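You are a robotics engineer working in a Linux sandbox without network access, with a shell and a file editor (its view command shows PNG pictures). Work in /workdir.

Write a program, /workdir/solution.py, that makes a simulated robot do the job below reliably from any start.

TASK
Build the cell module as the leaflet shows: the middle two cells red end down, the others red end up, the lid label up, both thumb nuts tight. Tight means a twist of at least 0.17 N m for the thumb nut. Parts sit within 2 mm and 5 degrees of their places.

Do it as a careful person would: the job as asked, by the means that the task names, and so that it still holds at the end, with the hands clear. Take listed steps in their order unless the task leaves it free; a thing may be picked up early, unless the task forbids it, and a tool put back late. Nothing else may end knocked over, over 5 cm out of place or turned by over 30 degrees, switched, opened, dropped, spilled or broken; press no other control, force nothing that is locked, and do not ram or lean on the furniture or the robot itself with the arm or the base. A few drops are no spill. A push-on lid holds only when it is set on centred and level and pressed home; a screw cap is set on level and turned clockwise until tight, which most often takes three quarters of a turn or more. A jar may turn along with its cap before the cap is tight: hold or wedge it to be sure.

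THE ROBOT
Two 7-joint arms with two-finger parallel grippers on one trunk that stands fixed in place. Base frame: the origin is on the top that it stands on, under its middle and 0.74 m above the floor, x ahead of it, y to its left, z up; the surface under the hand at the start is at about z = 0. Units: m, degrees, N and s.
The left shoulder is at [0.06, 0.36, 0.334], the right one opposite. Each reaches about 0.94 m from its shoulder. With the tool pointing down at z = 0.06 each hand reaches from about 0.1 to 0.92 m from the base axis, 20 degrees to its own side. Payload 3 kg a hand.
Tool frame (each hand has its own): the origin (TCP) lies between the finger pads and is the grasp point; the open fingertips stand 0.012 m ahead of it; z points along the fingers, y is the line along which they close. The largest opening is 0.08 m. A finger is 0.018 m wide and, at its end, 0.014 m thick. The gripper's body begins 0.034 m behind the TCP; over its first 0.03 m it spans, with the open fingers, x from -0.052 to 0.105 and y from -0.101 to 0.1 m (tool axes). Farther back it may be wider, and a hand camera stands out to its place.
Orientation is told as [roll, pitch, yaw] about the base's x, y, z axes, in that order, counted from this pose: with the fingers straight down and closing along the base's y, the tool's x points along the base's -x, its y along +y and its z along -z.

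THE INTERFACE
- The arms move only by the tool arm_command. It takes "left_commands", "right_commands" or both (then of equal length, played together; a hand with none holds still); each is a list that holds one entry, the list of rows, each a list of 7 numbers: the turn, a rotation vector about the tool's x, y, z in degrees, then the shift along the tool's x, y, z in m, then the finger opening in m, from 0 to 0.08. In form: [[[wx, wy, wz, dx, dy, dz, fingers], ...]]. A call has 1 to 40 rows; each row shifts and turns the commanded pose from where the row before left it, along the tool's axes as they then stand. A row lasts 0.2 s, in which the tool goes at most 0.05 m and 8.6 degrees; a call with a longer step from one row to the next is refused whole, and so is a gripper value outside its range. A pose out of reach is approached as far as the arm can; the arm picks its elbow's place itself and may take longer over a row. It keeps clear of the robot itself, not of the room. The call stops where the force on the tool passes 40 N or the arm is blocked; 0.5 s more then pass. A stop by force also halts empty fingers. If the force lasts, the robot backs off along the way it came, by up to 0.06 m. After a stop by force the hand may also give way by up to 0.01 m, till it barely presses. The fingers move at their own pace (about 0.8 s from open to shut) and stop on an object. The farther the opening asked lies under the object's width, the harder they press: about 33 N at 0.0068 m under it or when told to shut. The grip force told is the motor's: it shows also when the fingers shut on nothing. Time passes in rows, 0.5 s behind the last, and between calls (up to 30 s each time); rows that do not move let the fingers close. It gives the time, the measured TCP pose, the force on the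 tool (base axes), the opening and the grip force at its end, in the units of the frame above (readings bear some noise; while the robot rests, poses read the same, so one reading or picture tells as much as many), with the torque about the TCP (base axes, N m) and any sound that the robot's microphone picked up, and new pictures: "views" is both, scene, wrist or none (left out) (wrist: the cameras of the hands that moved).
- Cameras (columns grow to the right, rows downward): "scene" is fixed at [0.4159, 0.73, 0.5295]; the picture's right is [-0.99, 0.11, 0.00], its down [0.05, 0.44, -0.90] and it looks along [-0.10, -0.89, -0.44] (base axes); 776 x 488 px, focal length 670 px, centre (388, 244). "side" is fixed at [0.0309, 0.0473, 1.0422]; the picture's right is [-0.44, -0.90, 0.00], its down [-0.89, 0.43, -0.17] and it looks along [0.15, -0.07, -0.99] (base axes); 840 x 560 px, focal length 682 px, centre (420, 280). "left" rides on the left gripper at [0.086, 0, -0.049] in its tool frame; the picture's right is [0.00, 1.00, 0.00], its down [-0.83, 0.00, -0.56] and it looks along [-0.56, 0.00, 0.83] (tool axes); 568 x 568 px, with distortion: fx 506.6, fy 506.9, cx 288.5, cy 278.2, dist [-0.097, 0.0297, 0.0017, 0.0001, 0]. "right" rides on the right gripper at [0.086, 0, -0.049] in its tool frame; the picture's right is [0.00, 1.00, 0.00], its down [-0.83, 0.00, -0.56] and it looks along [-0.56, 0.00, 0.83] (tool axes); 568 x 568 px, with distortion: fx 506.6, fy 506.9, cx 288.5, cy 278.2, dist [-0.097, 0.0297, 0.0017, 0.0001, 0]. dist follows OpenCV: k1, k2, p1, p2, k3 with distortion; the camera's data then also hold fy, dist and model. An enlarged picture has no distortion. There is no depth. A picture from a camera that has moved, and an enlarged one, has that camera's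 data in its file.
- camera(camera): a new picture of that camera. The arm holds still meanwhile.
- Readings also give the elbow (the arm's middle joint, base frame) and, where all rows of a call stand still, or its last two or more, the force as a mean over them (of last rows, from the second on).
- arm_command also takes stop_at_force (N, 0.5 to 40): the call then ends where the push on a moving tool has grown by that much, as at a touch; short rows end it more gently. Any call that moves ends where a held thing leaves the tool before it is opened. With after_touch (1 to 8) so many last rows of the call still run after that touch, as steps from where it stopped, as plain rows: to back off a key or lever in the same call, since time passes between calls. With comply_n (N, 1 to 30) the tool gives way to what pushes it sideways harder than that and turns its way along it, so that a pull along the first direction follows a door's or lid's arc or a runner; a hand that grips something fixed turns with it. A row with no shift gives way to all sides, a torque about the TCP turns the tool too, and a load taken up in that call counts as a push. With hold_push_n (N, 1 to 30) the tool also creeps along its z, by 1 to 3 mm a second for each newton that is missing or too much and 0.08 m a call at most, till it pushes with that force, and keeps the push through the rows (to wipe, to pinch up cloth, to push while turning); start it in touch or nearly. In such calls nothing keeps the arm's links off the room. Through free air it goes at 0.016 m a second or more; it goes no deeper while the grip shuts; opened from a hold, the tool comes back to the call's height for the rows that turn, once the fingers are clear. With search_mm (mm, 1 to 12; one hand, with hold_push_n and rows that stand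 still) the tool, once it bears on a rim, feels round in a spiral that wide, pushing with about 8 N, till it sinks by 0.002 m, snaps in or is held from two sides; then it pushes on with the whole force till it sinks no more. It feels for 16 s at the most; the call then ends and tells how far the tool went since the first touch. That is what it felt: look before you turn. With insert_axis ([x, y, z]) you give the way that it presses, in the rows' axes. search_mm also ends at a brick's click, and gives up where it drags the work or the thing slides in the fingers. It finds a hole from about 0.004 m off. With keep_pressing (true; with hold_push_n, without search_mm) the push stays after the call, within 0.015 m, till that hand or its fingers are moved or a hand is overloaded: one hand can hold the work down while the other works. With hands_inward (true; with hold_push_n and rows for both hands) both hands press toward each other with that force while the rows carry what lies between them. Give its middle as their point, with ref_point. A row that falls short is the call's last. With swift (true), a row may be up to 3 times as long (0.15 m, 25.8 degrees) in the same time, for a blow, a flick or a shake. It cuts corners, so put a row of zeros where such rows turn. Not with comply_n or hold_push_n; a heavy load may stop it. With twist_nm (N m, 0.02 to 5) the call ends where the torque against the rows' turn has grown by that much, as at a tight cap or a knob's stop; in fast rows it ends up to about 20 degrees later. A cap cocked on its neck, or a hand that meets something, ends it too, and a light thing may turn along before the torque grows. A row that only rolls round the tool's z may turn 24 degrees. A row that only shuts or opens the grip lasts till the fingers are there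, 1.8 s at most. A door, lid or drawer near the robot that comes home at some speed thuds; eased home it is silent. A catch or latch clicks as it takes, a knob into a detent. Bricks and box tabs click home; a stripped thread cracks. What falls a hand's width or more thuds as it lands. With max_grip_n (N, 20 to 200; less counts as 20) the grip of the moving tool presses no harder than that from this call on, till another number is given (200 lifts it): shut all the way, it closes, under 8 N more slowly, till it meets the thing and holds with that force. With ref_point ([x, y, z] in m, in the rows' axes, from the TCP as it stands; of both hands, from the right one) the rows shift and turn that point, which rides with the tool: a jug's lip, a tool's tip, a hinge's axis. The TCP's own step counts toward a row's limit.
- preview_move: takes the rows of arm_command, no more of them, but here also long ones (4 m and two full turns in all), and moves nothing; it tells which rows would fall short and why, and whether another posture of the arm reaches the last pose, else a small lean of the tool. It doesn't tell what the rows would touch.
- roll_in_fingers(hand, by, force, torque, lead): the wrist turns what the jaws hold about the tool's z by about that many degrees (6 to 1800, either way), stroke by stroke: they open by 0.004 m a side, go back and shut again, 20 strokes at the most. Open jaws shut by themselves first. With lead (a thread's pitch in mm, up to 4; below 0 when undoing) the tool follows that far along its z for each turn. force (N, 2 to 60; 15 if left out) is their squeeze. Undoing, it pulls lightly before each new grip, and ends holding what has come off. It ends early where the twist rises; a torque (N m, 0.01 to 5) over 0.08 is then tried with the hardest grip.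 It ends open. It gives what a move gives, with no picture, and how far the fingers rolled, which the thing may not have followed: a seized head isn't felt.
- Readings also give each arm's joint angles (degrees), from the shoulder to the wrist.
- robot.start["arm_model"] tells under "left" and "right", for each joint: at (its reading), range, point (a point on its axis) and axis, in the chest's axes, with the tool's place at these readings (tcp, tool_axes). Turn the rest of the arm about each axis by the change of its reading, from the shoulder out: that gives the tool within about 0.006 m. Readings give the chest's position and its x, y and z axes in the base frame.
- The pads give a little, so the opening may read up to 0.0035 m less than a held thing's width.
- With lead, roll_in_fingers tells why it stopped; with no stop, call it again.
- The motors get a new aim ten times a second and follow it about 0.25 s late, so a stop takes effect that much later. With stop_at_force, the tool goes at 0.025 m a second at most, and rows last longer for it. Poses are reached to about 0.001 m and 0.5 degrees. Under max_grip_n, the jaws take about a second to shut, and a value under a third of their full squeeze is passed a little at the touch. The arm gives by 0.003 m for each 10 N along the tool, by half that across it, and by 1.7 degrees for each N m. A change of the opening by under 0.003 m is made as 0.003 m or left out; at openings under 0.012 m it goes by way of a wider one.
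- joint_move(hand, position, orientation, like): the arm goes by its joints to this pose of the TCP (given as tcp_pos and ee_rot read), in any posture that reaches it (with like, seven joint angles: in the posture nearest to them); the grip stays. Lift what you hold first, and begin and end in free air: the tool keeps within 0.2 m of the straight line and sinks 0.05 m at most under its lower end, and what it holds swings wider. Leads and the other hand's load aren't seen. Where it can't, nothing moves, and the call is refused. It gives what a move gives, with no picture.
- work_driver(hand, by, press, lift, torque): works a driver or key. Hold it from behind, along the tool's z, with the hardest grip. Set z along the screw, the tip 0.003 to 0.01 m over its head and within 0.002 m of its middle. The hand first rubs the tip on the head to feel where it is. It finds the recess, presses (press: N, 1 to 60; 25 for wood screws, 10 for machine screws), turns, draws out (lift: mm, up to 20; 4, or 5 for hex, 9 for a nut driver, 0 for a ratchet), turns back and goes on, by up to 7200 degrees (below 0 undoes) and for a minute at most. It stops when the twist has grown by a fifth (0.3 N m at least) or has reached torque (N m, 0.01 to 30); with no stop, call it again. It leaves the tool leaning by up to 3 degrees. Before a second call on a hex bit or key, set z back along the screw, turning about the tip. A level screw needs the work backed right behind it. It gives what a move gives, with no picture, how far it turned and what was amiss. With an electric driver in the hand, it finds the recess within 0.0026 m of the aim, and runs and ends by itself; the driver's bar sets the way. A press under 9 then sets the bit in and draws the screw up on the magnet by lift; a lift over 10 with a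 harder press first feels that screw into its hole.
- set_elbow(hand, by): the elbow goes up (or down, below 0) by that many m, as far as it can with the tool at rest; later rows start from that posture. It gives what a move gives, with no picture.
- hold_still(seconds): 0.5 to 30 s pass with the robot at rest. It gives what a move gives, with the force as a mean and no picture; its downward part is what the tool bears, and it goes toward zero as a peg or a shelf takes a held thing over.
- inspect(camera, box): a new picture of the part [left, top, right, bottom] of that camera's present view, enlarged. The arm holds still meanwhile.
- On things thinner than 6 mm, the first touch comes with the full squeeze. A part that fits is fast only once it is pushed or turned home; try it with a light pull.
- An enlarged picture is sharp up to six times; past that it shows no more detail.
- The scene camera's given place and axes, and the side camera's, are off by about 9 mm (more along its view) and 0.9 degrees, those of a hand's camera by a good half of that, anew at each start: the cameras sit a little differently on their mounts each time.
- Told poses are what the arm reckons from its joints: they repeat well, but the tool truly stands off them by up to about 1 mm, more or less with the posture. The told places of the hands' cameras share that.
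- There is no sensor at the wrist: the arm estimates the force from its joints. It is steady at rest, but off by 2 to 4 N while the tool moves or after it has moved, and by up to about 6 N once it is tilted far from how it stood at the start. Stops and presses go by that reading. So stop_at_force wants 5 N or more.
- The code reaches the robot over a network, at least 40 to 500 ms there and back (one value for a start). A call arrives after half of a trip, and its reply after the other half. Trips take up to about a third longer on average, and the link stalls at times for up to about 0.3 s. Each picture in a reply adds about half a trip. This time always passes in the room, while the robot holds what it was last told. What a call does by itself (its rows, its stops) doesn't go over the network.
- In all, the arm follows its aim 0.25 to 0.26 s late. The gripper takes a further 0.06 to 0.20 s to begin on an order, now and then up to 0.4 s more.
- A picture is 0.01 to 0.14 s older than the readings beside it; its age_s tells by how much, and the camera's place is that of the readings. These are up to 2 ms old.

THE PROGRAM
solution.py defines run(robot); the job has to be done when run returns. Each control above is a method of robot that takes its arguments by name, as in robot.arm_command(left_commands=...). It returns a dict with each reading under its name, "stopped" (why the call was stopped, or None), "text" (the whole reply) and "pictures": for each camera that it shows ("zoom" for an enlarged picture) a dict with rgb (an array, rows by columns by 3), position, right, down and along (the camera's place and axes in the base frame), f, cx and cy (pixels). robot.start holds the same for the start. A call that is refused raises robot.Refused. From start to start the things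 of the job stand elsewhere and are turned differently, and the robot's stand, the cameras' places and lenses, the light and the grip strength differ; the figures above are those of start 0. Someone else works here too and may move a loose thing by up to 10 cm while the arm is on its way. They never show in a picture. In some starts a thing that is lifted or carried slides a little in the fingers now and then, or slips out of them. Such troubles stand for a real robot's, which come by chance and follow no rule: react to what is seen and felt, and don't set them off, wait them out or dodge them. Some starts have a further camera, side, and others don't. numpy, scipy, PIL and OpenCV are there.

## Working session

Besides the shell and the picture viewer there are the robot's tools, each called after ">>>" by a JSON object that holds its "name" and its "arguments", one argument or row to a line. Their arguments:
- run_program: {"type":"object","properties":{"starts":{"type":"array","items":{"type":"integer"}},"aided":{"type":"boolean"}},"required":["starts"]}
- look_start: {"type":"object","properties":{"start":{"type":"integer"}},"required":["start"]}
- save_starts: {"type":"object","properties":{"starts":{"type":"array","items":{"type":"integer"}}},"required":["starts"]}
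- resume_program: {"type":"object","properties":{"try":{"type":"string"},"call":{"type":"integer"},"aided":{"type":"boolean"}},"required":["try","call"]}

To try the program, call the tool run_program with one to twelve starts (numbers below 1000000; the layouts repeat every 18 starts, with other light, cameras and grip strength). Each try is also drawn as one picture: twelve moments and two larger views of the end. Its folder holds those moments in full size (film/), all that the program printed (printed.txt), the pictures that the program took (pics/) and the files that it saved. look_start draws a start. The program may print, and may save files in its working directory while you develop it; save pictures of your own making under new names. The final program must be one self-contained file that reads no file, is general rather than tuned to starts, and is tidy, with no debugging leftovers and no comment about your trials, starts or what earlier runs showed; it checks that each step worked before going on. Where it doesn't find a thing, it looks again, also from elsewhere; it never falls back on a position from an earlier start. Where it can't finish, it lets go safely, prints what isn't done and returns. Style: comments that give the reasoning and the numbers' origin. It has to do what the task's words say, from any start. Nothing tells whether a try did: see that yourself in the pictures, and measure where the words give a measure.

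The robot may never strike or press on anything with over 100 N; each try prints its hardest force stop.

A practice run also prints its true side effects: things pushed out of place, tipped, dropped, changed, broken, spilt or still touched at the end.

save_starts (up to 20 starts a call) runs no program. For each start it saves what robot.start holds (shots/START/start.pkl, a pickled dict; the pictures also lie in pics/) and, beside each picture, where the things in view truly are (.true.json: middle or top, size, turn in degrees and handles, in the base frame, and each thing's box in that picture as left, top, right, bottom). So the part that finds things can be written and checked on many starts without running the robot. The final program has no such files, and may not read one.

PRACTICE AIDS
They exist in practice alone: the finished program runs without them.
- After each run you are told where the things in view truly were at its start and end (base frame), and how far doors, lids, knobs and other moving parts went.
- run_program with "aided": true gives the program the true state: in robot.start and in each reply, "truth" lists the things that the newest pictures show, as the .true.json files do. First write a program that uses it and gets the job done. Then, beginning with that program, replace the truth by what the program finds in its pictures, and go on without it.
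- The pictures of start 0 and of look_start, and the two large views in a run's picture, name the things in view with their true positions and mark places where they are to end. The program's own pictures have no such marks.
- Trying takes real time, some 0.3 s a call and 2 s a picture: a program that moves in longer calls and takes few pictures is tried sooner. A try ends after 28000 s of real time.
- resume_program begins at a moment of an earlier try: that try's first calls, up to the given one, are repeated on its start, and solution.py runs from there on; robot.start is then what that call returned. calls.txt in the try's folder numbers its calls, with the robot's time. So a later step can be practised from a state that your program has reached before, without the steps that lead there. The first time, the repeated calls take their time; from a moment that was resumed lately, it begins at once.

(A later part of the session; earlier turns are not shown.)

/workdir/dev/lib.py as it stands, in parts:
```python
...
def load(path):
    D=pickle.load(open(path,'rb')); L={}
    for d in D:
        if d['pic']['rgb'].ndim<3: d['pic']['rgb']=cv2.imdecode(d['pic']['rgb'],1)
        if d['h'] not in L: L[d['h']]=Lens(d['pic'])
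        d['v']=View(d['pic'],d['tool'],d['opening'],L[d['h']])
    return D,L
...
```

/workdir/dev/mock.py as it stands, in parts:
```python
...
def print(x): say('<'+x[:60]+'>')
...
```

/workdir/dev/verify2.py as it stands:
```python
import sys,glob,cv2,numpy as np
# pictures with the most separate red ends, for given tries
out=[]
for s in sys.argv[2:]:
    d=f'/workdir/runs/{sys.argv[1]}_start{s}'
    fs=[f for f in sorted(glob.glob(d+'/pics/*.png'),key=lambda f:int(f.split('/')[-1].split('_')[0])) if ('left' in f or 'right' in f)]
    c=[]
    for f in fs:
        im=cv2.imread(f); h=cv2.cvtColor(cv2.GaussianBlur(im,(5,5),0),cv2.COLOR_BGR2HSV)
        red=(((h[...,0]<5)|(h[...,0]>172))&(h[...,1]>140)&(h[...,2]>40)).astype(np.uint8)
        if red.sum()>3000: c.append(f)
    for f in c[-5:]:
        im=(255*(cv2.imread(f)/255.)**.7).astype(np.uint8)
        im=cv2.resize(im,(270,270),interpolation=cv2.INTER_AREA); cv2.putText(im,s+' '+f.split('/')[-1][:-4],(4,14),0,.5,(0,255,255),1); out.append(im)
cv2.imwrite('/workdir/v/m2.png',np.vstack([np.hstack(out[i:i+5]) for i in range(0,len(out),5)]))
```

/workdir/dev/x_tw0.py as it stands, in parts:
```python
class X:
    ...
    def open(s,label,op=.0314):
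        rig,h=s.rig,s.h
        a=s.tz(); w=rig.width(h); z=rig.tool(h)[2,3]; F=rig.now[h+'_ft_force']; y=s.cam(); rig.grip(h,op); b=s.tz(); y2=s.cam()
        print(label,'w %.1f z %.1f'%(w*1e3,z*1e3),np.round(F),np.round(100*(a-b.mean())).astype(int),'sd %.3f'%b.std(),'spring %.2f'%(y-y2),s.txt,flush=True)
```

>>> {"name": "run_program", "arguments": {
  "starts": [126018,163855,216200,270309,342022,414059,486204,558241,630422,738207,846316,954065]
}}

```text
start 126018: the program ran to its end; ended at 1022 s after 529 calls; force stops 0; side effects: none; picture: runs/048_start126018/film.png
truly, at the start (base frame, m): cell case middle [0.132, -0.04, 0.051], turned 8.0 degrees; battery cell middle [0.066, 0.198, 0.035], turned 142.0 degrees; battery cell middle [0.206, 0.134, 0.041], turned -79.0 degrees; battery cell middle [0.245, 0.192, 0.041], turned -79.0 degrees; battery cell middle [0.215, 0.084, 0.041], turned -79.0 degrees; battery cell middle [0.255, 0.143, 0.041], turned -79.0 degrees; battery cell middle [0.256, -0.024, 0.035], turned 134.0 degrees; contact plate middle [0.136, -0.18, 0.004], turned -8.0 degrees; module lid middle [0.259, -0.279, 0.006], turned -173.0 degrees; thumb nut middle [0.301, -0.192, 0.007], turned -126.0 degrees; thumb nut middle [0.328, -0.05, 0.007], turned -87.0 degrees; leaflet middle [0.546, -0.005, 0.133], turned -99.0 degrees; cell block middle [0.23, 0.138, 0.012], turned -79.0 degrees
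truly, at the end (base frame, m): cell case middle [0.187, -0.066, 0.051], turned 20.0 degrees; battery cell middle [0.16, -0.062, 0.039], turned 118.0 degrees; battery cell middle [0.207, -0.045, 0.039], turned -149.0 degrees; battery cell middle [0.184, -0.054, 0.039], turned -44.0 degrees; battery cell middle [0.192, -0.077, 0.039], turned -149.0 degrees; battery cell middle [0.215, -0.069, 0.039], turned -104.0 degrees; battery cell middle [0.168, -0.086, 0.039], turned 34.0 degrees; contact plate middle [0.188, -0.066, 0.078], turned 19.0 degrees; module lid middle [0.188, -0.066, 0.088], turned -160.0 degrees; thumb nut middle [0.141, -0.082, 0.1], turned 16.0 degrees; thumb nut middle [0.234, -0.049, 0.1], turned -86.0 degrees
The module is built and both nuts are tight.

start 163855: the program ran to its end; ended at 1273 s after 729 calls; force stops 0; side effects: none; picture: runs/048_start163855/film.png
truly, at the start (base frame, m): cell case middle [0.233, 0.02, 0.051], turned 60.0 degrees; battery cell middle [0.179, 0.402, 0.035], turned 109.0 degrees; battery cell middle [0.149, 0.227, 0.041], turned -91.0 degrees; battery cell middle [0.201, 0.276, 0.041], turned -91.0 degrees; battery cell middle [0.148, 0.177, 0.041], turned -91.0 degrees; battery cell middle [0.199, 0.226, 0.041], turned -91.0 degrees; battery cell middle [0.318, 0.165, 0.035], turned 133.0 degrees; contact plate middle [0.127, -0.189, 0.004], turned 92.0 degrees; module lid middle [0.266, -0.123, 0.006], turned -72.0 degrees; thumb nut middle [0.357, 0.102, 0.007], turned 99.0 degrees; thumb nut middle [0.391, 0.018, 0.007], turned 173.0 degrees; leaflet middle [0.558, 0.022, 0.133], turned -95.0 degrees
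truly, at the end (base frame, m): cell case middle [0.244, 0.009, 0.051], turned 28.0 degrees; battery cell middle [0.261, 0.032, 0.039], turned -66.0 degrees; battery cell middle [0.216, 0.009, 0.039], turned -19.0 degrees; battery cell middle [0.239, 0.021, 0.039], turned -119.0 degrees; battery cell middle [0.25, -0.002, 0.039], turned -139.0 degrees; battery cell middle [0.273, 0.01, 0.039], turned -64.0 degrees; battery cell middle [0.228, -0.014, 0.039], turned 116.0 degrees; contact plate middle [0.244, 0.008, 0.078], turned 27.0 degrees; module lid middle [0.244, 0.008, 0.088], turned 28.0 degrees; thumb nut middle [0.201, -0.014, 0.1], turned -147.0 degrees; thumb nut middle [0.288, 0.032, 0.1], turned 175.0 degrees
cell 6: a move was stopped: stopped in row 7 (left hand): the held thing left the tool; the commanded pose is now the measured one; trying again
cell 6: the case is not where it was; trying again
cell 6: cell 6 does not go in; trying again
cell 6: cell 6 does not go in; trying again
cell 6: cell 6 does not go in; trying again
cell 6: the part is not in its seat; trying again
The module is built and both nuts are tight.

start 216200: the program ran to its end; ended at 1025 s after 527 calls; force stops 0; side effects: none; picture: runs/048_start216200/film.png
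truly, at the start (base frame, m): cell case middle [0.141, 0.173, 0.051], turned 55.0 degrees; battery cell middle [0.409, 0.198, 0.035], turned -104.0 degrees; battery cell middle [0.268, 0.124, 0.041], turned -86.0 degrees; battery cell middle [0.314, 0.177, 0.041], turned -86.0 degrees; battery cell middle [0.271, 0.074, 0.041], turned -86.0 degrees; battery cell middle [0.318, 0.128, 0.041], turned -86.0 degrees; battery cell middle [0.4, 0.151, 0.035], turned 102.0 degrees; contact plate middle [0.271, -0.112, 0.004], turned 123.0 degrees; module lid middle [0.327, -0.264, 0.006], turned 162.0 degrees; thumb nut middle [0.363, -0.041, 0.007], turned 61.0 degrees; thumb nut middle [0.369, -0.142, 0.007], turned -118.0 degrees; leaflet middle [0.588, -0.049, 0.133], turned -101.0 degrees; cell block middle [0.293, 0.126, 0.012], turned -86.0 degrees
truly, at the end (base frame, m): cell case middle [0.147, 0.117, 0.051], turned 45.0 degrees; battery cell middle [0.156, 0.143, 0.039], turned -90.0 degrees; battery cell middle [0.138, 0.091, 0.039], turned -56.0 degrees; battery cell middle [0.138, 0.126, 0.039], turned -176.0 degrees; battery cell middle [0.156, 0.108, 0.039], turned -87.0 degrees; battery cell middle [0.121, 0.108, 0.039], turned -57.0 degrees; battery cell middle [0.173, 0.125, 0.039], turned 102.0 degrees; contact plate middle [0.147, 0.117, 0.078], turned -135.0 degrees; module lid middle [0.147, 0.117, 0.088], turned -136.0 degrees; thumb nut middle [0.112, 0.083, 0.1], turned 80.0 degrees; thumb nut middle [0.182, 0.152, 0.1], turned -137.0 degrees
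The module is built and both nuts are tight.

start 270309: the program ran to its end; ended at 919 s after 537 calls; force stops 0; side effects: none; picture: runs/048_start270309/film.png
truly, at the start (base frame, m): cell case middle [0.285, -0.055, 0.051], turned -91.0 degrees; battery cell middle [0.102, 0.123, 0.035], turned 79.0 degrees; battery cell middle [0.308, 0.225, 0.041], turned -97.0 degrees; battery cell middle [0.364, 0.269, 0.041], turned -97.0 degrees; battery cell middle [0.302, 0.176, 0.041], turned -97.0 degrees; battery cell middle [0.358, 0.219, 0.041], turned -97.0 degrees; battery cell middle [0.437, 0.115, 0.035], turned 167.0 degrees; contact plate middle [0.21, -0.252, 0.004], turned 65.0 degrees; module lid middle [0.358, -0.243, 0.006], turned 76.0 degrees; thumb nut middle [0.279, 0.093, 0.007], turned -136.0 degrees; thumb nut middle [0.429, 0.011, 0.007], turned 61.0 degrees; leaflet middle [0.59, -0.085, 0.133], turned -89.0 degrees; cell block middle [0.333, 0.222, 0.012], turned -97.0 degrees
truly, at the end (base frame, m): cell case middle [0.284, -0.053, 0.051], turned -95.0 degrees; battery cell middle [0.298, -0.029, 0.039], turned -61.0 degrees; battery cell middle [0.269, -0.077, 0.039], turned 122.0 degrees; battery cell middle [0.271, -0.053, 0.039], turned -102.0 degrees; battery cell middle [0.297, -0.055, 0.039], turned -147.0 degrees; battery cell middle [0.274, -0.027, 0.039], turned 139.0 degrees; battery cell middle [0.295, -0.079, 0.039], turned 57.0 degrees; contact plate middle [0.283, -0.053, 0.078], turned 85.0 degrees; module lid middle [0.284, -0.053, 0.088], turned 85.0 degrees; thumb nut middle [0.288, -0.004, 0.1], turned -50.0 degrees; thumb nut middle [0.28, -0.102, 0.1], turned 77.0 degrees
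nut 2: a move was stopped: stopped in row 6 (left hand): the held thing left the tool; the commanded pose is now the measured one; trying again
nut 2: the case or the nut has shifted; trying again
The module is built and both nuts are tight.

start 342022: the program ran to its end; ended at 942 s after 542 calls; force stops 0; side effects: none; picture: runs/048_start342022/film.png
truly, at the start (base frame, m): cell case middle [0.15, -0.065, 0.051], turned -179.0 degrees; battery cell middle [0.196, 0.193, 0.035], turned 144.0 degrees; battery cell middle [0.262, 0.158, 0.041], turned -96.0 degrees; battery cell middle [0.317, 0.203, 0.041], turned -96.0 degrees; battery cell middle [0.257, 0.109, 0.041], turned -96.0 degrees; battery cell middle [0.312, 0.153, 0.041], turned -96.0 degrees; battery cell middle [0.252, 0.015, 0.035], turned 29.0 degrees; contact plate middle [0.206, -0.192, 0.004], turned 171.0 degrees; module lid middle [0.347, -0.134, 0.006], turned -72.0 degrees; thumb nut middle [0.302, -0.03, 0.007], turned 75.0 degrees; thumb nut middle [0.391, -0.03, 0.007], turned 70.0 degrees; leaflet middle [0.528, 0.005, 0.133], turned -88.0 degrees; cell block middle [0.287, 0.156, 0.012], turned -96.0 degrees
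truly, at the end (base frame, m): cell case middle [0.189, -0.074, 0.051], turned 139.0 degrees; battery cell middle [0.2, -0.1, 0.039], turned 13.0 degrees; battery cell middle [0.178, -0.048, 0.039], turned -123.0 degrees; battery cell middle [0.197, -0.065, 0.039], turned -108.0 degrees; battery cell middle [0.181, -0.083, 0.039], turned -148.0 degrees; battery cell middle [0.216, -0.081, 0.039], turned -153.0 degrees; battery cell middle [0.162, -0.067, 0.039], turned 48.0 degrees; contact plate middle [0.189, -0.074, 0.078], turned 138.0 degrees; module lid middle [0.188, -0.074, 0.088], turned -41.0 degrees; thumb nut middle [0.152, -0.041, 0.1], turned -18.0 degrees; thumb nut middle [0.226, -0.106, 0.1], turned -42.0 degrees
The module is built and both nuts are tight.

start 414059: the program ran to its end; ended at 906 s after 505 calls; force stops 0; side effects: none; picture: runs/048_start414059/film.png
truly, at the start (base frame, m): cell case middle [0.205, 0.005, 0.051], turned -18.0 degrees; battery cell middle [0.118, 0.143, 0.035], turned -116.0 degrees; battery cell middle [0.342, 0.165, 0.041], turned -99.0 degrees; battery cell middle [0.399, 0.207, 0.041], turned -99.0 degrees; battery cell middle [0.334, 0.116, 0.041], turned -99.0 degrees; battery cell middle [0.391, 0.157, 0.041], turned -99.0 degrees; battery cell middle [0.438, -0.095, 0.035], turned -160.0 degrees; contact plate middle [0.26, -0.174, 0.004], turned 135.0 degrees; module lid middle [0.38, -0.208, 0.006], turned -98.0 degrees; thumb nut middle [0.313, -0.062, 0.007], turned 95.0 degrees; thumb nut middle [0.403, 0.021, 0.007], turned 112.0 degrees; leaflet middle [0.59, 0.0, 0.133], turned -95.0 degrees; cell block middle [0.367, 0.161, 0.012], turned -99.0 degrees
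truly, at the end (base frame, m): cell case middle [0.205, 0.003, 0.051], turned -21.0 degrees; battery cell middle [0.224, -0.018, 0.039], turned 147.0 degrees; battery cell middle [0.186, 0.024, 0.039], turned -135.0 degrees; battery cell middle [0.21, 0.014, 0.039], turned -91.0 degrees; battery cell middle [0.2, -0.009, 0.039], turned -101.0 degrees; battery cell middle [0.177, 0.0, 0.039], turned -135.0 degrees; battery cell middle [0.233, 0.006, 0.039], turned 178.0 degrees; contact plate middle [0.205, 0.002, 0.078], turned 159.0 degrees; module lid middle [0.204, 0.003, 0.088], turned -21.0 degrees; thumb nut middle [0.159, 0.021, 0.1], turned -125.0 degrees; thumb nut middle [0.251, -0.015, 0.1], turned -129.0 degrees
the plate: a move was stopped: stopped in row 5 (left hand): the held thing left the tool; the commanded pose is now the measured one; trying again
the plate: a move was stopped: stopped in row 7 (left hand): the held thing left the tool; the commanded pose is now the measured one; trying again
The module is built and both nuts are tight.

start 486204: the program ran to its end; ended at 893 s after 543 calls; force stops 0; side effects: none; picture: runs/048_start486204/film.png
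truly, at the start (base frame, m): cell case middle [0.245, 0.082, 0.051], turned -86.0 degrees; battery cell middle [0.033, 0.161, 0.035], turned 161.0 degrees; battery cell middle [0.228, 0.259, 0.041], turned -92.0 degrees; battery cell middle [0.28, 0.307, 0.041], turned -92.0 degrees; battery cell middle [0.227, 0.209, 0.041], turned -92.0 degrees; battery cell middle [0.278, 0.257, 0.041], turned -92.0 degrees; battery cell middle [0.329, 0.057, 0.035], turned -39.0 degrees; contact plate middle [0.117, -0.201, 0.004], turned 147.0 degrees; module lid middle [0.297, -0.116, 0.006], turned -131.0 degrees; thumb nut middle [0.316, 0.131, 0.007], turned -9.0 degrees; thumb nut middle [0.387, -0.013, 0.007], turned 101.0 degrees; leaflet middle [0.519, -0.081, 0.133], turned -89.0 degrees; cell block middle [0.253, 0.258, 0.012], turned -92.0 degrees
truly, at the end (base frame, m): cell case middle [0.243, 0.083, 0.051], turned -91.0 degrees; battery cell middle [0.254, 0.058, 0.039], turned 116.0 degrees; battery cell middle [0.256, 0.108, 0.039], turned -138.0 degrees; battery cell middle [0.255, 0.083, 0.039], turned -138.0 degrees; battery cell middle [0.23, 0.083, 0.039], turned -93.0 degrees; battery cell middle [0.229, 0.059, 0.039], turned 163.0 degrees; battery cell middle [0.23, 0.109, 0.039], turned -161.0 degrees; contact plate middle [0.242, 0.084, 0.078], turned -91.0 degrees; module lid middle [0.242, 0.083, 0.088], turned 89.0 degrees; thumb nut middle [0.241, 0.034, 0.1], turned -164.0 degrees; thumb nut middle [0.244, 0.132, 0.1], turned -96.0 degrees
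The module is built and both nuts are tight.

start 558241: the program ran to its end; ended at 966 s after 526 calls; force stops 0; side effects: none; picture: runs/048_start558241/film.png
truly, at the start (base frame, m): cell case middle [0.185, -0.081, 0.051], turned -38.0 degrees; battery cell middle [0.098, 0.019, 0.035], turned -82.0 degrees; battery cell middle [0.287, 0.032, 0.041], turned -89.0 degrees; battery cell middle [0.336, 0.083, 0.041], turned -89.0 degrees; battery cell middle [0.288, -0.018, 0.041], turned -89.0 degrees; battery cell middle [0.337, 0.033, 0.041], turned -89.0 degrees; battery cell middle [0.331, -0.087, 0.035], turned -69.0 degrees; contact plate middle [0.163, -0.219, 0.004], turned -23.0 degrees; module lid middle [0.227, -0.378, 0.006], turned 105.0 degrees; thumb nut middle [0.281, -0.092, 0.007], turned 82.0 degrees; thumb nut middle [0.343, -0.152, 0.007], turned 108.0 degrees; leaflet middle [0.559, -0.225, 0.133], turned -83.0 degrees; cell block middle [0.312, 0.033, 0.012], turned -89.0 degrees
truly, at the end (base frame, m): cell case middle [0.188, -0.082, 0.051], turned -46.0 degrees; battery cell middle [0.179, -0.055, 0.039], turned -98.0 degrees; battery cell middle [0.196, -0.108, 0.039], turned -104.0 degrees; battery cell middle [0.197, -0.073, 0.039], turned 5.0 degrees; battery cell middle [0.179, -0.091, 0.039], turned -90.0 degrees; battery cell middle [0.161, -0.073, 0.039], turned -104.0 degrees; battery cell middle [0.214, -0.092, 0.039], turned -56.0 degrees; contact plate middle [0.187, -0.083, 0.078], turned -46.0 degrees; module lid middle [0.188, -0.082, 0.088], turned 133.0 degrees; thumb nut middle [0.221, -0.118, 0.1], turned 72.0 degrees; thumb nut middle [0.154, -0.047, 0.1], turned -137.0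 degrees
The module is built and both nuts are tight.

start 630422: the program ran to its end; ended at 996 s after 504 calls; force stops 0; side effects: none; picture: runs/048_start630422/film.png
truly, at the start (base frame, m): cell case middle [0.269, -0.01, 0.051], turned 0.0 degrees; battery cell middle [0.185, 0.287, 0.035], turned -9.0 degrees; battery cell middle [0.285, 0.199, 0.041], turned -100.0 degrees; battery cell middle [0.343, 0.24, 0.041], turned -100.0 degrees; battery cell middle [0.277, 0.15, 0.041], turned -100.0 degrees; battery cell middle [0.335, 0.19, 0.041], turned -100.0 degrees; battery cell middle [0.468, 0.131, 0.035], turned 45.0 degrees; contact plate middle [0.127, -0.213, 0.004], turned -33.0 degrees; module lid middle [0.285, -0.169, 0.006], turned -157.0 degrees; thumb nut middle [0.304, 0.077, 0.007], turned 98.0 degrees; thumb nut middle [0.399, -0.023, 0.007], turned -148.0 degrees; leaflet middle [0.61, 0.048, 0.133], turned -90.0 degrees; cell block middle [0.31, 0.195, 0.012], turned -100.0 degrees
truly, at the end (base frame, m): cell case middle [0.274, -0.001, 0.051], turned -13.0 degrees; battery cell middle [0.301, 0.005, 0.039], turned -36.0 degrees; battery cell middle [0.247, -0.008, 0.039], turned -143.0 degrees; battery cell middle [0.272, -0.013, 0.039], turned -134.0 degrees; battery cell middle [0.277, 0.011, 0.039], turned 111.0 degrees; battery cell middle [0.252, 0.016, 0.039], turned -128.0 degrees; battery cell middle [0.296, -0.02, 0.039], turned 63.0 degrees; contact plate middle [0.274, -0.001, 0.078], turned 167.0 degrees; module lid middle [0.274, -0.002, 0.088], turned 167.0 degrees; thumb nut middle [0.322, -0.012, 0.1], turned 137.0 degrees; thumb nut middle [0.226, 0.01, 0.1], turned -31.0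 degrees
The module is built and both nuts are tight.

start 738207: the program ran to its end; ended at 858 s after 530 calls; force stops 0; side effects: none; picture: runs/048_start738207/film.png
truly, at the start (base frame, m): cell case middle [0.128, 0.085, 0.051], turned -72.0 degrees; battery cell middle [0.193, 0.19, 0.035], turned 10.0 degrees; battery cell middle [0.299, 0.169, 0.041], turned -96.0 degrees; battery cell middle [0.354, 0.213, 0.041], turned -96.0 degrees; battery cell middle [0.294, 0.119, 0.041], turned -96.0 degrees; battery cell middle [0.349, 0.163, 0.041], turned -96.0 degrees; battery cell middle [0.279, -0.033, 0.035], turned -176.0 degrees; contact plate middle [0.266, -0.187, 0.004], turned 101.0 degrees; module lid middle [0.384, -0.201, 0.006], turned -140.0 degrees; thumb nut middle [0.283, 0.015, 0.007], turned -69.0 degrees; thumb nut middle [0.4, -0.059, 0.007], turned 92.0 degrees; leaflet middle [0.596, -0.022, 0.133], turned -99.0 degrees; cell block middle [0.324, 0.166, 0.012], turned -96.0 degrees
truly, at the end (base frame, m): cell case middle [0.126, 0.085, 0.051], turned -74.0 degrees; battery cell middle [0.131, 0.113, 0.039], turned -18.0 degrees; battery cell middle [0.121, 0.058, 0.039], turned 175.0 degrees; battery cell middle [0.138, 0.088, 0.039], turned -125.0 degrees; battery cell middle [0.114, 0.081, 0.039], turned -80.0 degrees; battery cell middle [0.107, 0.105, 0.039], turned -20.0 degrees; battery cell middle [0.145, 0.065, 0.039], turned -159.0 degrees; contact plate middle [0.126, 0.085, 0.078], turned -74.0 degrees; module lid middle [0.125, 0.085, 0.088], turned 106.0 degrees; thumb nut middle [0.112, 0.132, 0.1], turned -73.0 degrees; thumb nut middle [0.14, 0.038, 0.1], turned 137.0 degrees
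the plate: a move was stopped: stopped in row 7 (left hand): the held thing left the tool; the commanded pose is now the measured one; trying again
nut 2: the nut is not in the fingers; trying again
The module is built and both nuts are tight.

start 846316: the program ran to its end; ended at 937 s after 549 calls; force stops 0; side effects: none; picture: runs/048_start846316/film.png
truly, at the start (base frame, m): cell case middle [0.191, 0.069, 0.051], turned -26.0 degrees; battery cell middle [0.189, 0.398, 0.035], turned 66.0 degrees; battery cell middle [0.146, 0.238, 0.041], turned -108.0 degrees; battery cell middle [0.209, 0.27, 0.041], turned -108.0 degrees; battery cell middle [0.131, 0.19, 0.041], turned -108.0 degrees; battery cell middle [0.194, 0.223, 0.041], turned -108.0 degrees; battery cell middle [0.32, 0.202, 0.035], turned -162.0 degrees; contact plate middle [0.17, -0.088, 0.004], turned -9.0 degrees; module lid middle [0.337, -0.167, 0.006], turned 65.0 degrees; thumb nut middle [0.357, 0.152, 0.007], turned 129.0 degrees; thumb nut middle [0.373, -0.021, 0.007], turned 29.0 degrees; leaflet middle [0.55, 0.057, 0.133], turned -95.0 degrees
truly, at the end (base frame, m): cell case middle [0.265, 0.067, 0.051], turned -50.0 degrees; battery cell middle [0.291, 0.056, 0.039], turned 150.0 degrees; battery cell middle [0.259, 0.094, 0.039], turned -54.0 degrees; battery cell middle [0.275, 0.075, 0.039], turned 157.0 degrees; battery cell middle [0.256, 0.059, 0.039], turned -143.0 degrees; battery cell middle [0.24, 0.078, 0.039], turned -158.0 degrees; battery cell middle [0.272, 0.039, 0.039], turned 118.0 degrees; contact plate middle [0.265, 0.067, 0.078], turned -50.0 degrees; module lid middle [0.264, 0.067, 0.088], turned 130.0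 degrees; thumb nut middle [0.234, 0.105, 0.1], turned 96.0 degrees; thumb nut middle [0.297, 0.029, 0.1], turned 61.0 degrees
the plate: the plate is not in the fingers; trying again
The module is built and both nuts are tight.

start 954065: the program ran to its end; ended at 1133 s after 656 calls; force stops 0; side effects: none; picture: runs/048_start954065/film.png
truly, at the start (base frame, m): cell case middle [0.174, -0.067, 0.051], turned 115.0 degrees; battery cell middle [0.253, 0.255, 0.035], turned 67.0 degrees; battery cell middle [0.332, 0.154, 0.041], turned -86.0 degrees; battery cell middle [0.378, 0.208, 0.041], turned -86.0 degrees; battery cell middle [0.335, 0.104, 0.041], turned -86.0 degrees; battery cell middle [0.382, 0.158, 0.041], turned -86.0 degrees; battery cell middle [0.438, 0.103, 0.035], turned -104.0 degrees; contact plate middle [0.151, -0.229, 0.004], turned -41.0 degrees; module lid middle [0.304, -0.202, 0.006], turned 73.0 degrees; thumb nut middle [0.317, -0.07, 0.007], turned 51.0 degrees; thumb nut middle [0.407, -0.169, 0.007], turned -100.0 degrees; leaflet middle [0.592, -0.008, 0.133], turned -97.0 degrees; cell block middle [0.357, 0.156, 0.012], turned -86.0 degrees
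truly, at the end (base frame, m): cell case middle [0.178, -0.071, 0.051], turned 102.0 degrees; battery cell middle [0.195, -0.093, 0.039], turned 46.0 degrees; battery cell middle [0.184, -0.044, 0.039], turned -179.0 degrees; battery cell middle [0.19, -0.068, 0.039], turned -134.0 degrees; battery cell middle [0.165, -0.073, 0.039], turned -134.0 degrees; battery cell middle [0.16, -0.049, 0.039], turned 152.0 degrees; battery cell middle [0.171, -0.097, 0.039], turned -157.0 degrees; contact plate middle [0.177, -0.071, 0.078], turned 102.0 degrees; module lid middle [0.178, -0.071, 0.088], turned 102.0 degrees; thumb nut middle [0.167, -0.023, 0.1], turned -159.0 degrees; thumb nut middle [0.188, -0.119, 0.1], turned -121.0 degrees
The module is built and both nuts are tight.
```

```bash
cd /workdir; cat dev/verify.py; rm -f v/m.png; python3 dev/verify.py 048
```

```text
import sys,glob,cv2,numpy as np
# for each try of a batch: the last view of the six cells from the side, and the last close view of the module
out=[]
for d in sorted(glob.glob(f'/workdir/runs/{sys.argv[1]}_*')):
    fs=[f for f in sorted(glob.glob(d+'/pics/*.png'),key=lambda f:int(f.split('/')[-1].split('_')[0])) if ('left' in f or 'right' in f)]
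    best=None
    for f in fs:
        im=cv2.imread(f); h=cv2.cvtColor(cv2.GaussianBlur(im,(5,5),0),cv2.COLOR_BGR2HSV)
        red=(((h[...,0]<5)|(h[...,0]>172))&(h[...,1]>140)&(h[...,2]>40)).astype(np.uint8)
        n,l,st,c=cv2.connectedComponentsWithStats(red)
        big=st[1:,4]>700
        if big.sum()>=2:
            cc=c[1:][big]; spread=np.ptp(cc,axis=0).max()
            sc=st[1:,4][big].sum() if spread<330 and cc[:,1].max()<440 else 0
            if sc and (best is None or sc>best[0]): best=(sc,f,cc.mean(0))
    for f,c in ((best[1],best[2]),(fs[-1],None)):
        im=(255*(cv2.imread(f)/255.)**.7).astype(np.uint8)
        if c is not None:
            x,y=np.clip(c.astype(int),190,568-190); im=im[y-190:y+190,x-190:x+190]
        im=cv2.resize(im,(236,236),interpolation=cv2.INTER_AREA); cv2.putText(im,d.split('start')[1]+' '+f.split('/')[-1][:-4],(4,14),0,.5,(0,255,255),1); out.append(im)
while len(out)%6: out.append(out[0]*0)
cv2.imwrite('/workdir/v/m.png',np.vstack([np.hstack(out[i:i+6]) for i in range(0,len(out),6)]))
```

View /workdir/v/m.png

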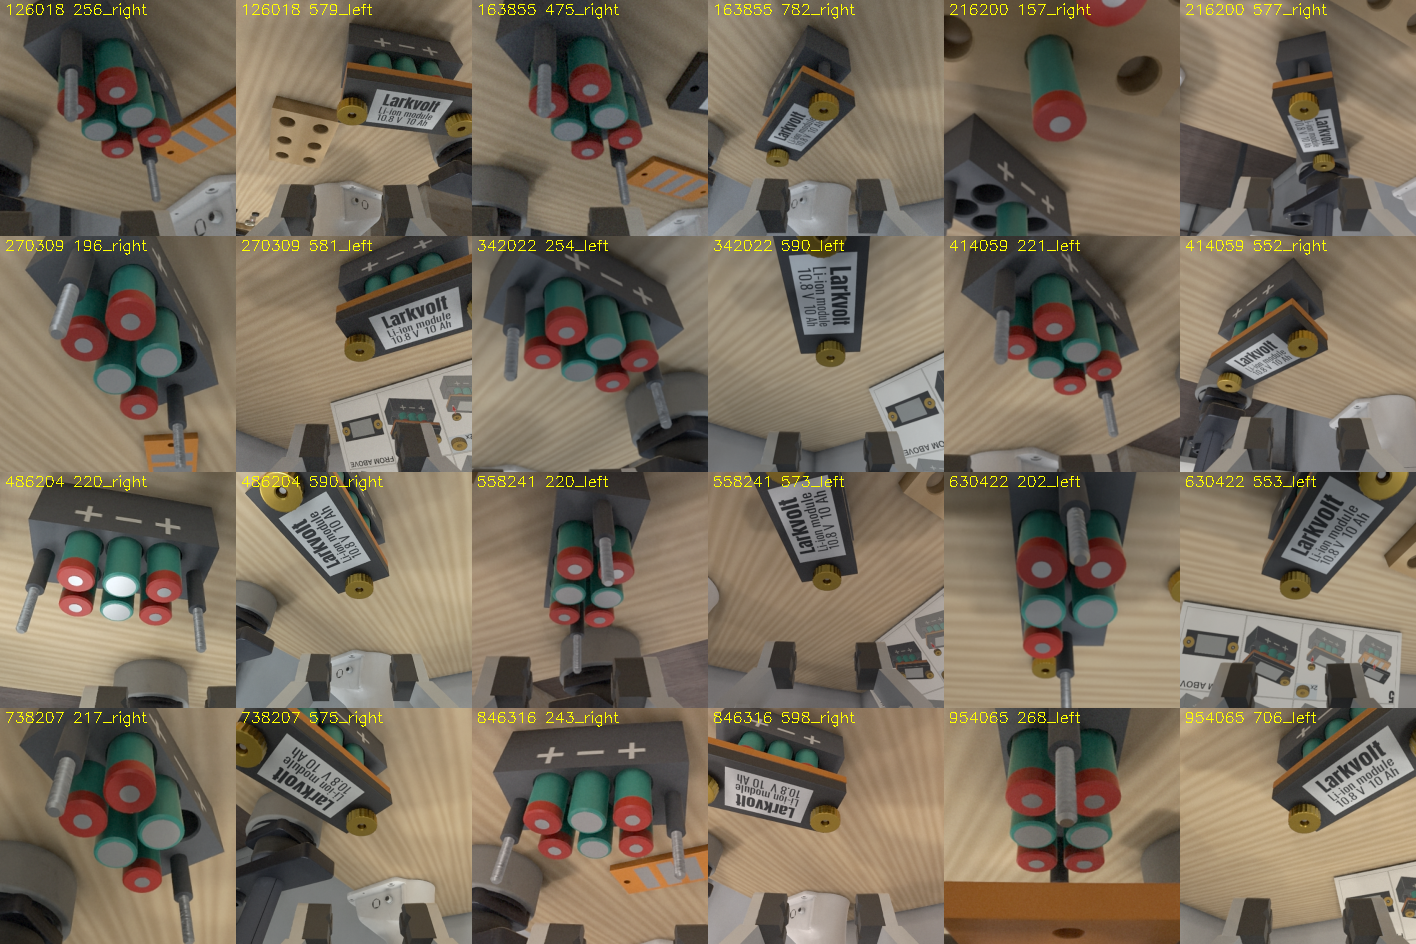

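```bash
cd /workdir; rm -f v/m2.png; python3 dev/verify2.py 048 216200 270309 630422 738207; ls runs/048_start163855/pics | sort -n | sed -n '36,80p' | tr '\n' ' '; cat dev/pm.py
```

```text
061_right.png 066_left.json 066_left.png 070_left.json 070_left.png 074_left.json 074_left.png 077_left.json 077_left.png 085_right.json 085_right.png 094_right.json 094_right.png 105_right.json 105_right.png 112_right.json 112_right.png 121_right.json 121_right.png 130_right.json 130_right.png 135_right.json 135_right.png 143_right.json 143_right.png 151_right.json 151_right.png 155_right.json 155_right.png 164_right.json 164_right.png 172_right.json 172_right.png 176_right.json 176_right.png 185_right.json 185_right.png 193_right.json 193_right.png 198_left.json 198_left.png 207_left.json 207_left.png 211_left.json 211_left.png import sys,glob,cv2,numpy as np
# pm.py RUN lo hi [cols] [scale]: a montage of a run's own pictures
run,lo,hi=sys.argv[1],int(sys.argv[2]),int(sys.argv[3]); cols=int(sys.argv[4]) if len(sys.argv)>4 else 4; s=float(sys.argv[5]) if len(sys.argv)>5 else .6
ims=[]
for f in sorted(glob.glob(f'/workdir/runs/{run}/pics/*.png')):
    n=int(f.split('/')[-1].split('_')[0])
    if lo<=n<=hi and ('left' in f or 'right' in f):
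        im=cv2.imread(f); im=(255*(im/255.)**.7).astype(np.uint8); im=cv2.resize(im,(int(568*s),)*2,interpolation=cv2.INTER_AREA)
        cv2.putText(im,f.split('/')[-1][:-4],(4,14),0,.5,(0,255,255),1); ims.append(im)
while len(ims)%cols: ims.append(ims[0]*0)
cv2.imwrite('/workdir/v/m.png',np.vstack([np.hstack(ims[i:i+cols]) for i in range(0,len(ims),cols)]))
```

View /workdir/v/m2.png

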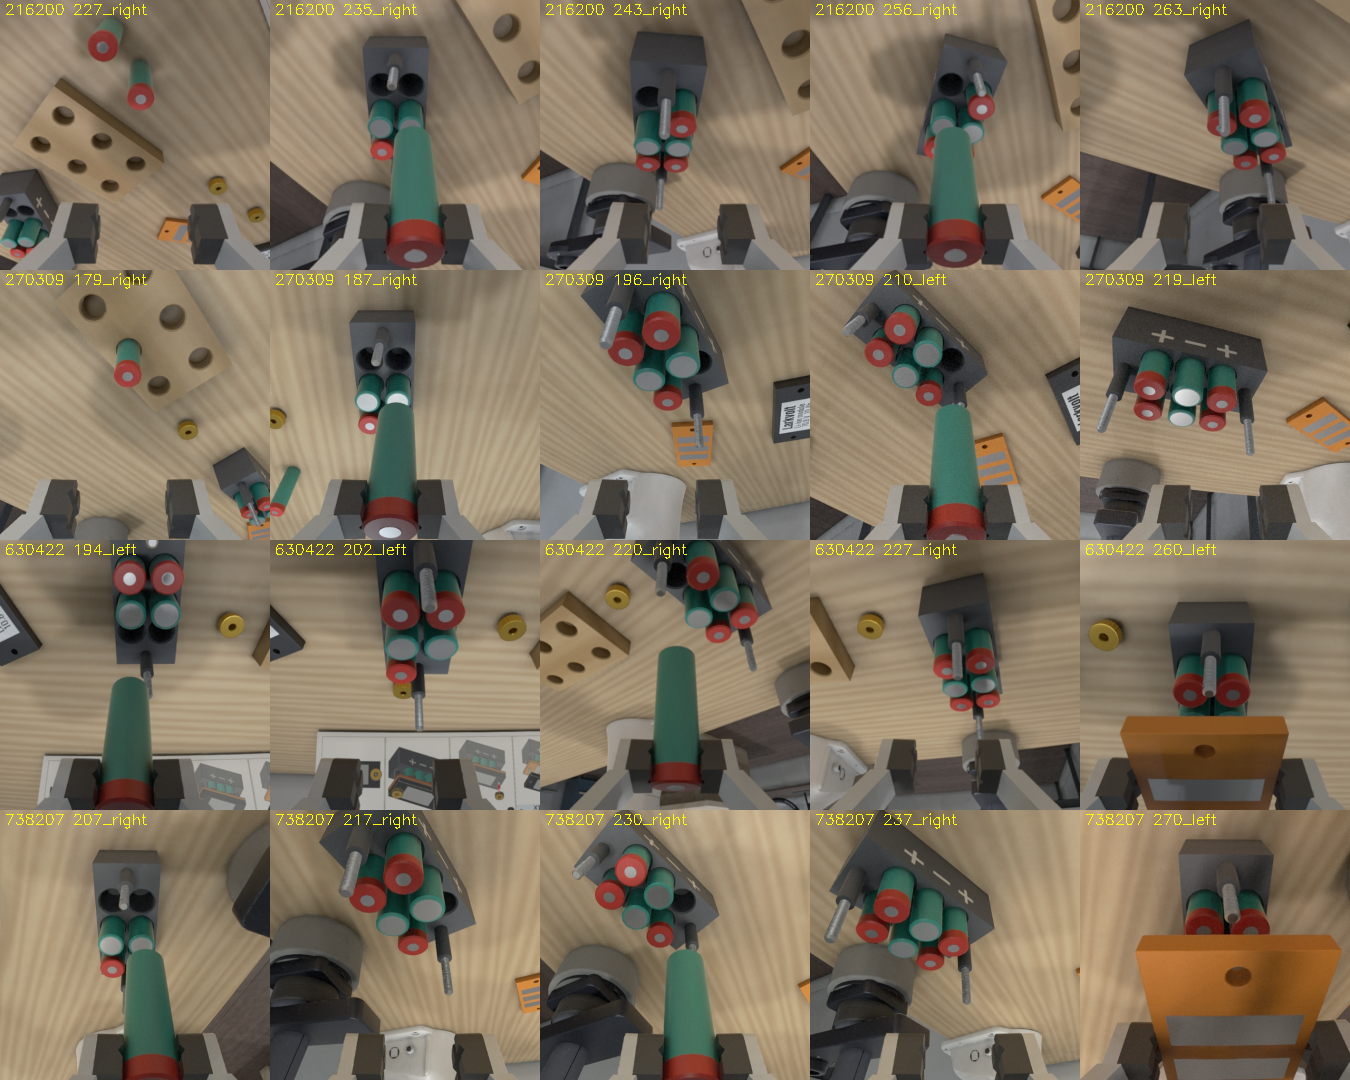

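```bash
cd /workdir; ls runs/048_start163855/pics | grep png | sort -n | sed -n '40,100p' | tr '\n' ' '; python3 dev/pm.py 048_start163855 205 480 8 .33; grep -n -E "^ *(2[2-9][0-9]|3[0-2][0-9])\b" runs/048_start163855/calls.txt | cut -c1-150 | sed -n 1,6p
```

```text
211_left.png 220_left.png 226_left.png 230_left.png 233_left.png 239_left.png 245_left.png 248_left.png 254_left.png 259_left.png 265_left.png 270_left.png 279_left.png 284_left.png 290_left.png 293_left.png 299_left.png 304_left.png 309_left.png 315_left.png 323_left.png 328_left.png 335_left.png 338_left.png 343_left.png 348_left.png 353_left.png 359_left.png 367_left.png 372_left.png 379_left.png 382_left.png 386_left.png 389_left.png 394_left.png 400_left.png 404_left.png 411_left.png 414_left.png 417_left.png 422_right.png 425_right.png 428_right.png 431_right.png 438_right.png 443_right.png 449_right.png 454_right.png 459_right.png 465_right.png 475_right.png 481_left.png 486_left.png 491_left.png 501_right.png 507_left.png 512_left.png 517_left.png 526_left.png 530_left.png 539_left.png 220:220 427.1 s arm_command
221:221 431.3 s arm_command
222:222 432.9 s arm_command
223:223 434.0 s hold_still
224:224 434.1 s camera
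225:225 436.7 s arm_command
```

View /workdir/v/m.png

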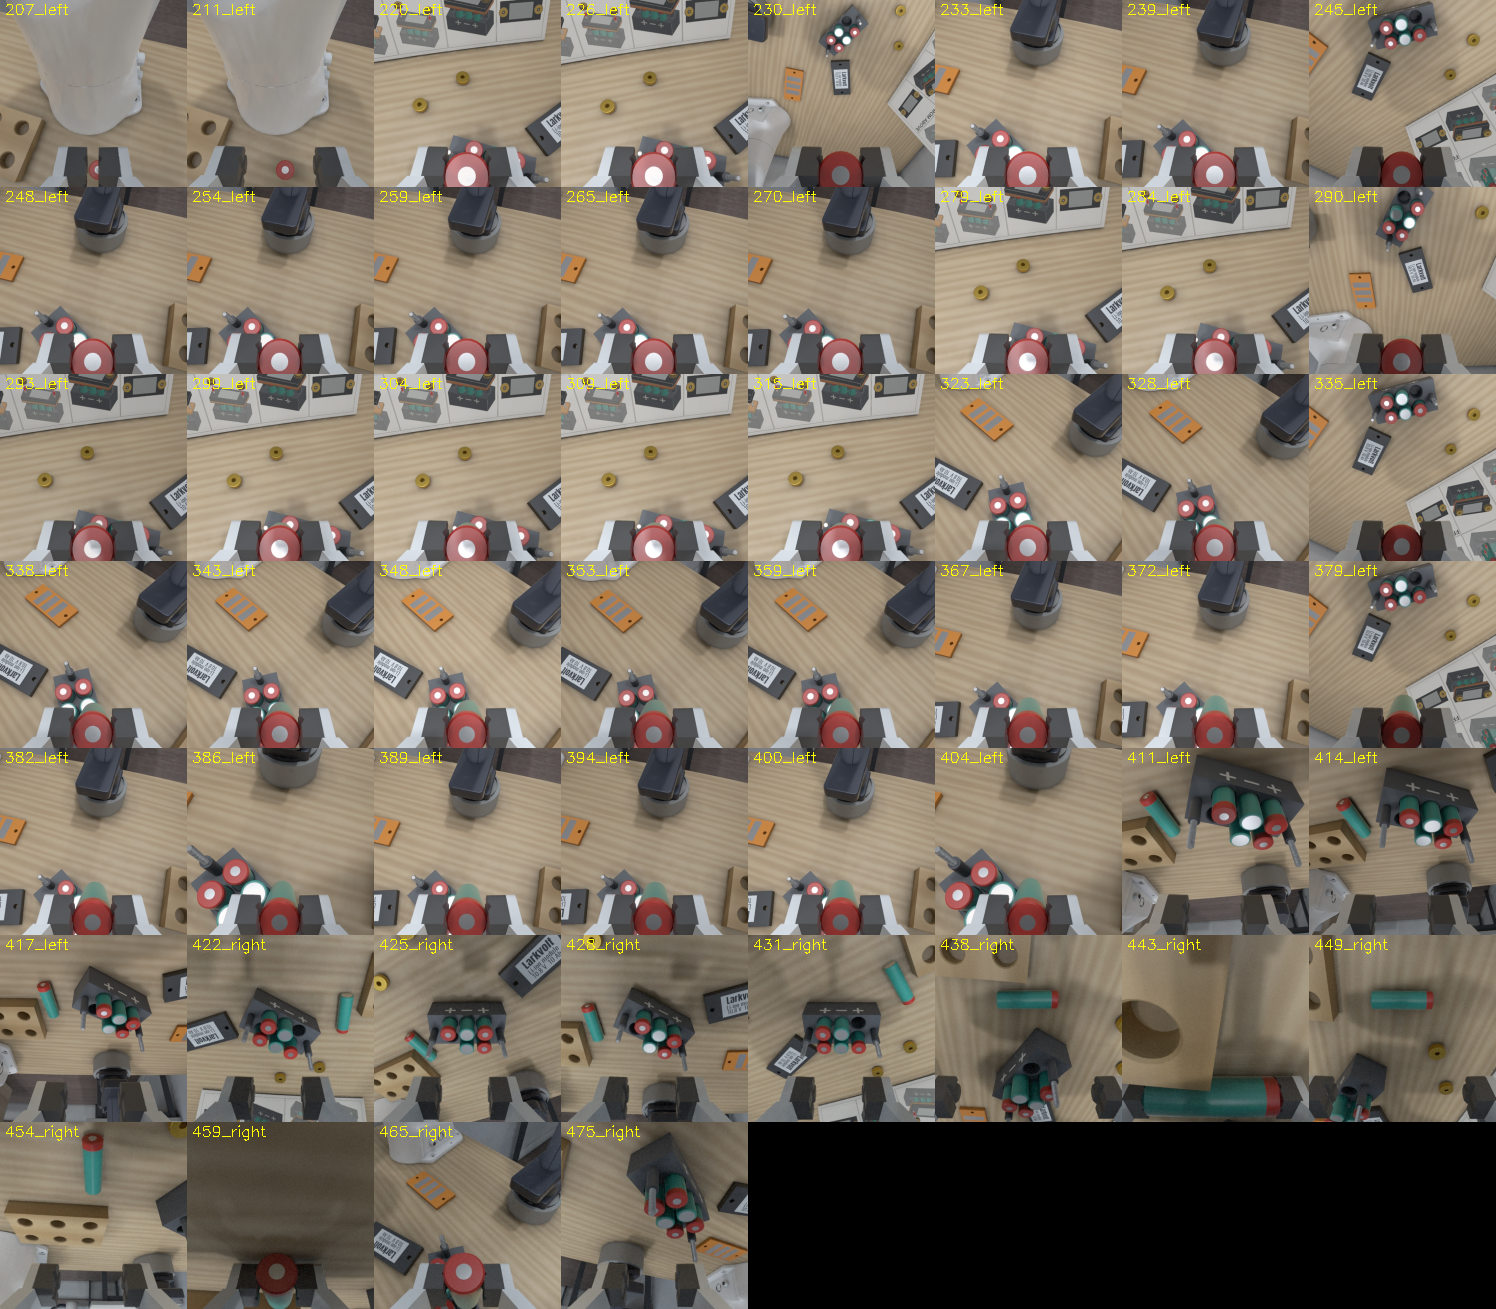

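```bash
cd /workdir; sed -n '195,232p' runs/048_start163855/calls.txt | awk '{print $1,$2,$4}' | tr '\n' ';'; cat runs/048_start163855/pics/248_left.json; echo; python3 - <<'E'
import cv2,numpy as np,glob,json
ims=[]
for r,n in (('163855','198'),('163855','211'),('163855','220'),('163855','248'),('163855','386')):
    f=f'runs/048_start{r}/pics/{n}_left.png'; im=(255*(cv2.imread(f)/255.)**.7).astype(np.uint8); cv2.putText(im,n,(4,14),0,.5,(0,255,255),1); ims.append(im)
    j=json.load(open(f[:-4]+'.json')); print(n,j['position'],j['along'])
# the same cell in layout 10
for f in sorted(glob.glob('runs/048_start846316/pics/*_left.png')):
    n=int(f.split('/')[-1][:3]); j=json.load(open(f[:-4]+'.json'))
    if 150<n<260: print(n,j['position'],j['along'])
    if 150<n<260 and j['along'][2]<-.97 and j['position'][1]<.2: last=f
ims.append((255*(cv2.imread(last)/255.)**.7).astype(np.uint8) if 'last' in dir() else ims[0]*0)
cv2.imwrite('v/m.png',np.vstack([np.hstack(ims[:3]),np.hstack(ims[3:])]))
E
```

```text
195 383.3 joint_move;196 384.4 hold_still;197 384.5 camera;198 388.2 joint_move;199 389.3 hold_still;200 389.4 camera;201 392.0 arm_command;202 396.2 arm_command;203 397.6 arm_command;204 398.7 hold_still;205 398.8 camera;206 401.2 arm_command;207 405.5 arm_command;208 407.1 arm_command;209 409.0 joint_move;210 410.1 hold_still;211 410.2 camera;212 412.8 joint_move;213 413.9 hold_still;214 414.0 camera;215 416.6 arm_command;216 420.8 arm_command;217 422.4 arm_command;218 423.6 hold_still;219 423.7 camera;220 427.1 arm_command;221 431.3 arm_command;222 432.9 arm_command;223 434.0 hold_still;224 434.1 camera;225 436.7 arm_command;226 441.0 arm_command;227 442.6 arm_command;228 443.7 hold_still;229 443.8 camera;230 447.1 arm_command;231 451.3 arm_command;232 452.9 arm_command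;{"position": [0.2354, 0.0476, 0.2868], "right": [-0.2499, 0.9683, -0.0013], "down": [0.8724, 0.2246, -0.4341], "along": [-0.42, -0.1097, -0.9009], "f": 506.6, "cx": 288.5, "cy": 278.2, "fy": 506.9, "dist": [-0.097, 0.0297, 0.0017, 0.0001, 0], "model": "radial", "age_s": 0.051}
198 [0.1782, 0.4013, 0.287] [-0.4186, -0.1133, -0.9011]
211 [0.1781, 0.4021, 0.2869] [-0.4143, -0.1118, -0.9032]
220 [0.2351, 0.048, 0.2871] [0.4233, -0.1116, -0.8991]
248 [0.2354, 0.0476, 0.2868] [-0.42, -0.1097, -0.9009]
386 [0.2354, 0.0467, 0.2146] [-0.4228, -0.101, -0.9006]
250 [0.0843, -0.0736, 0.188] [0.5525, -0.0941, -0.8282]
259 [0.0844, -0.073, 0.1861] [0.5525, -0.094, -0.8282]
```

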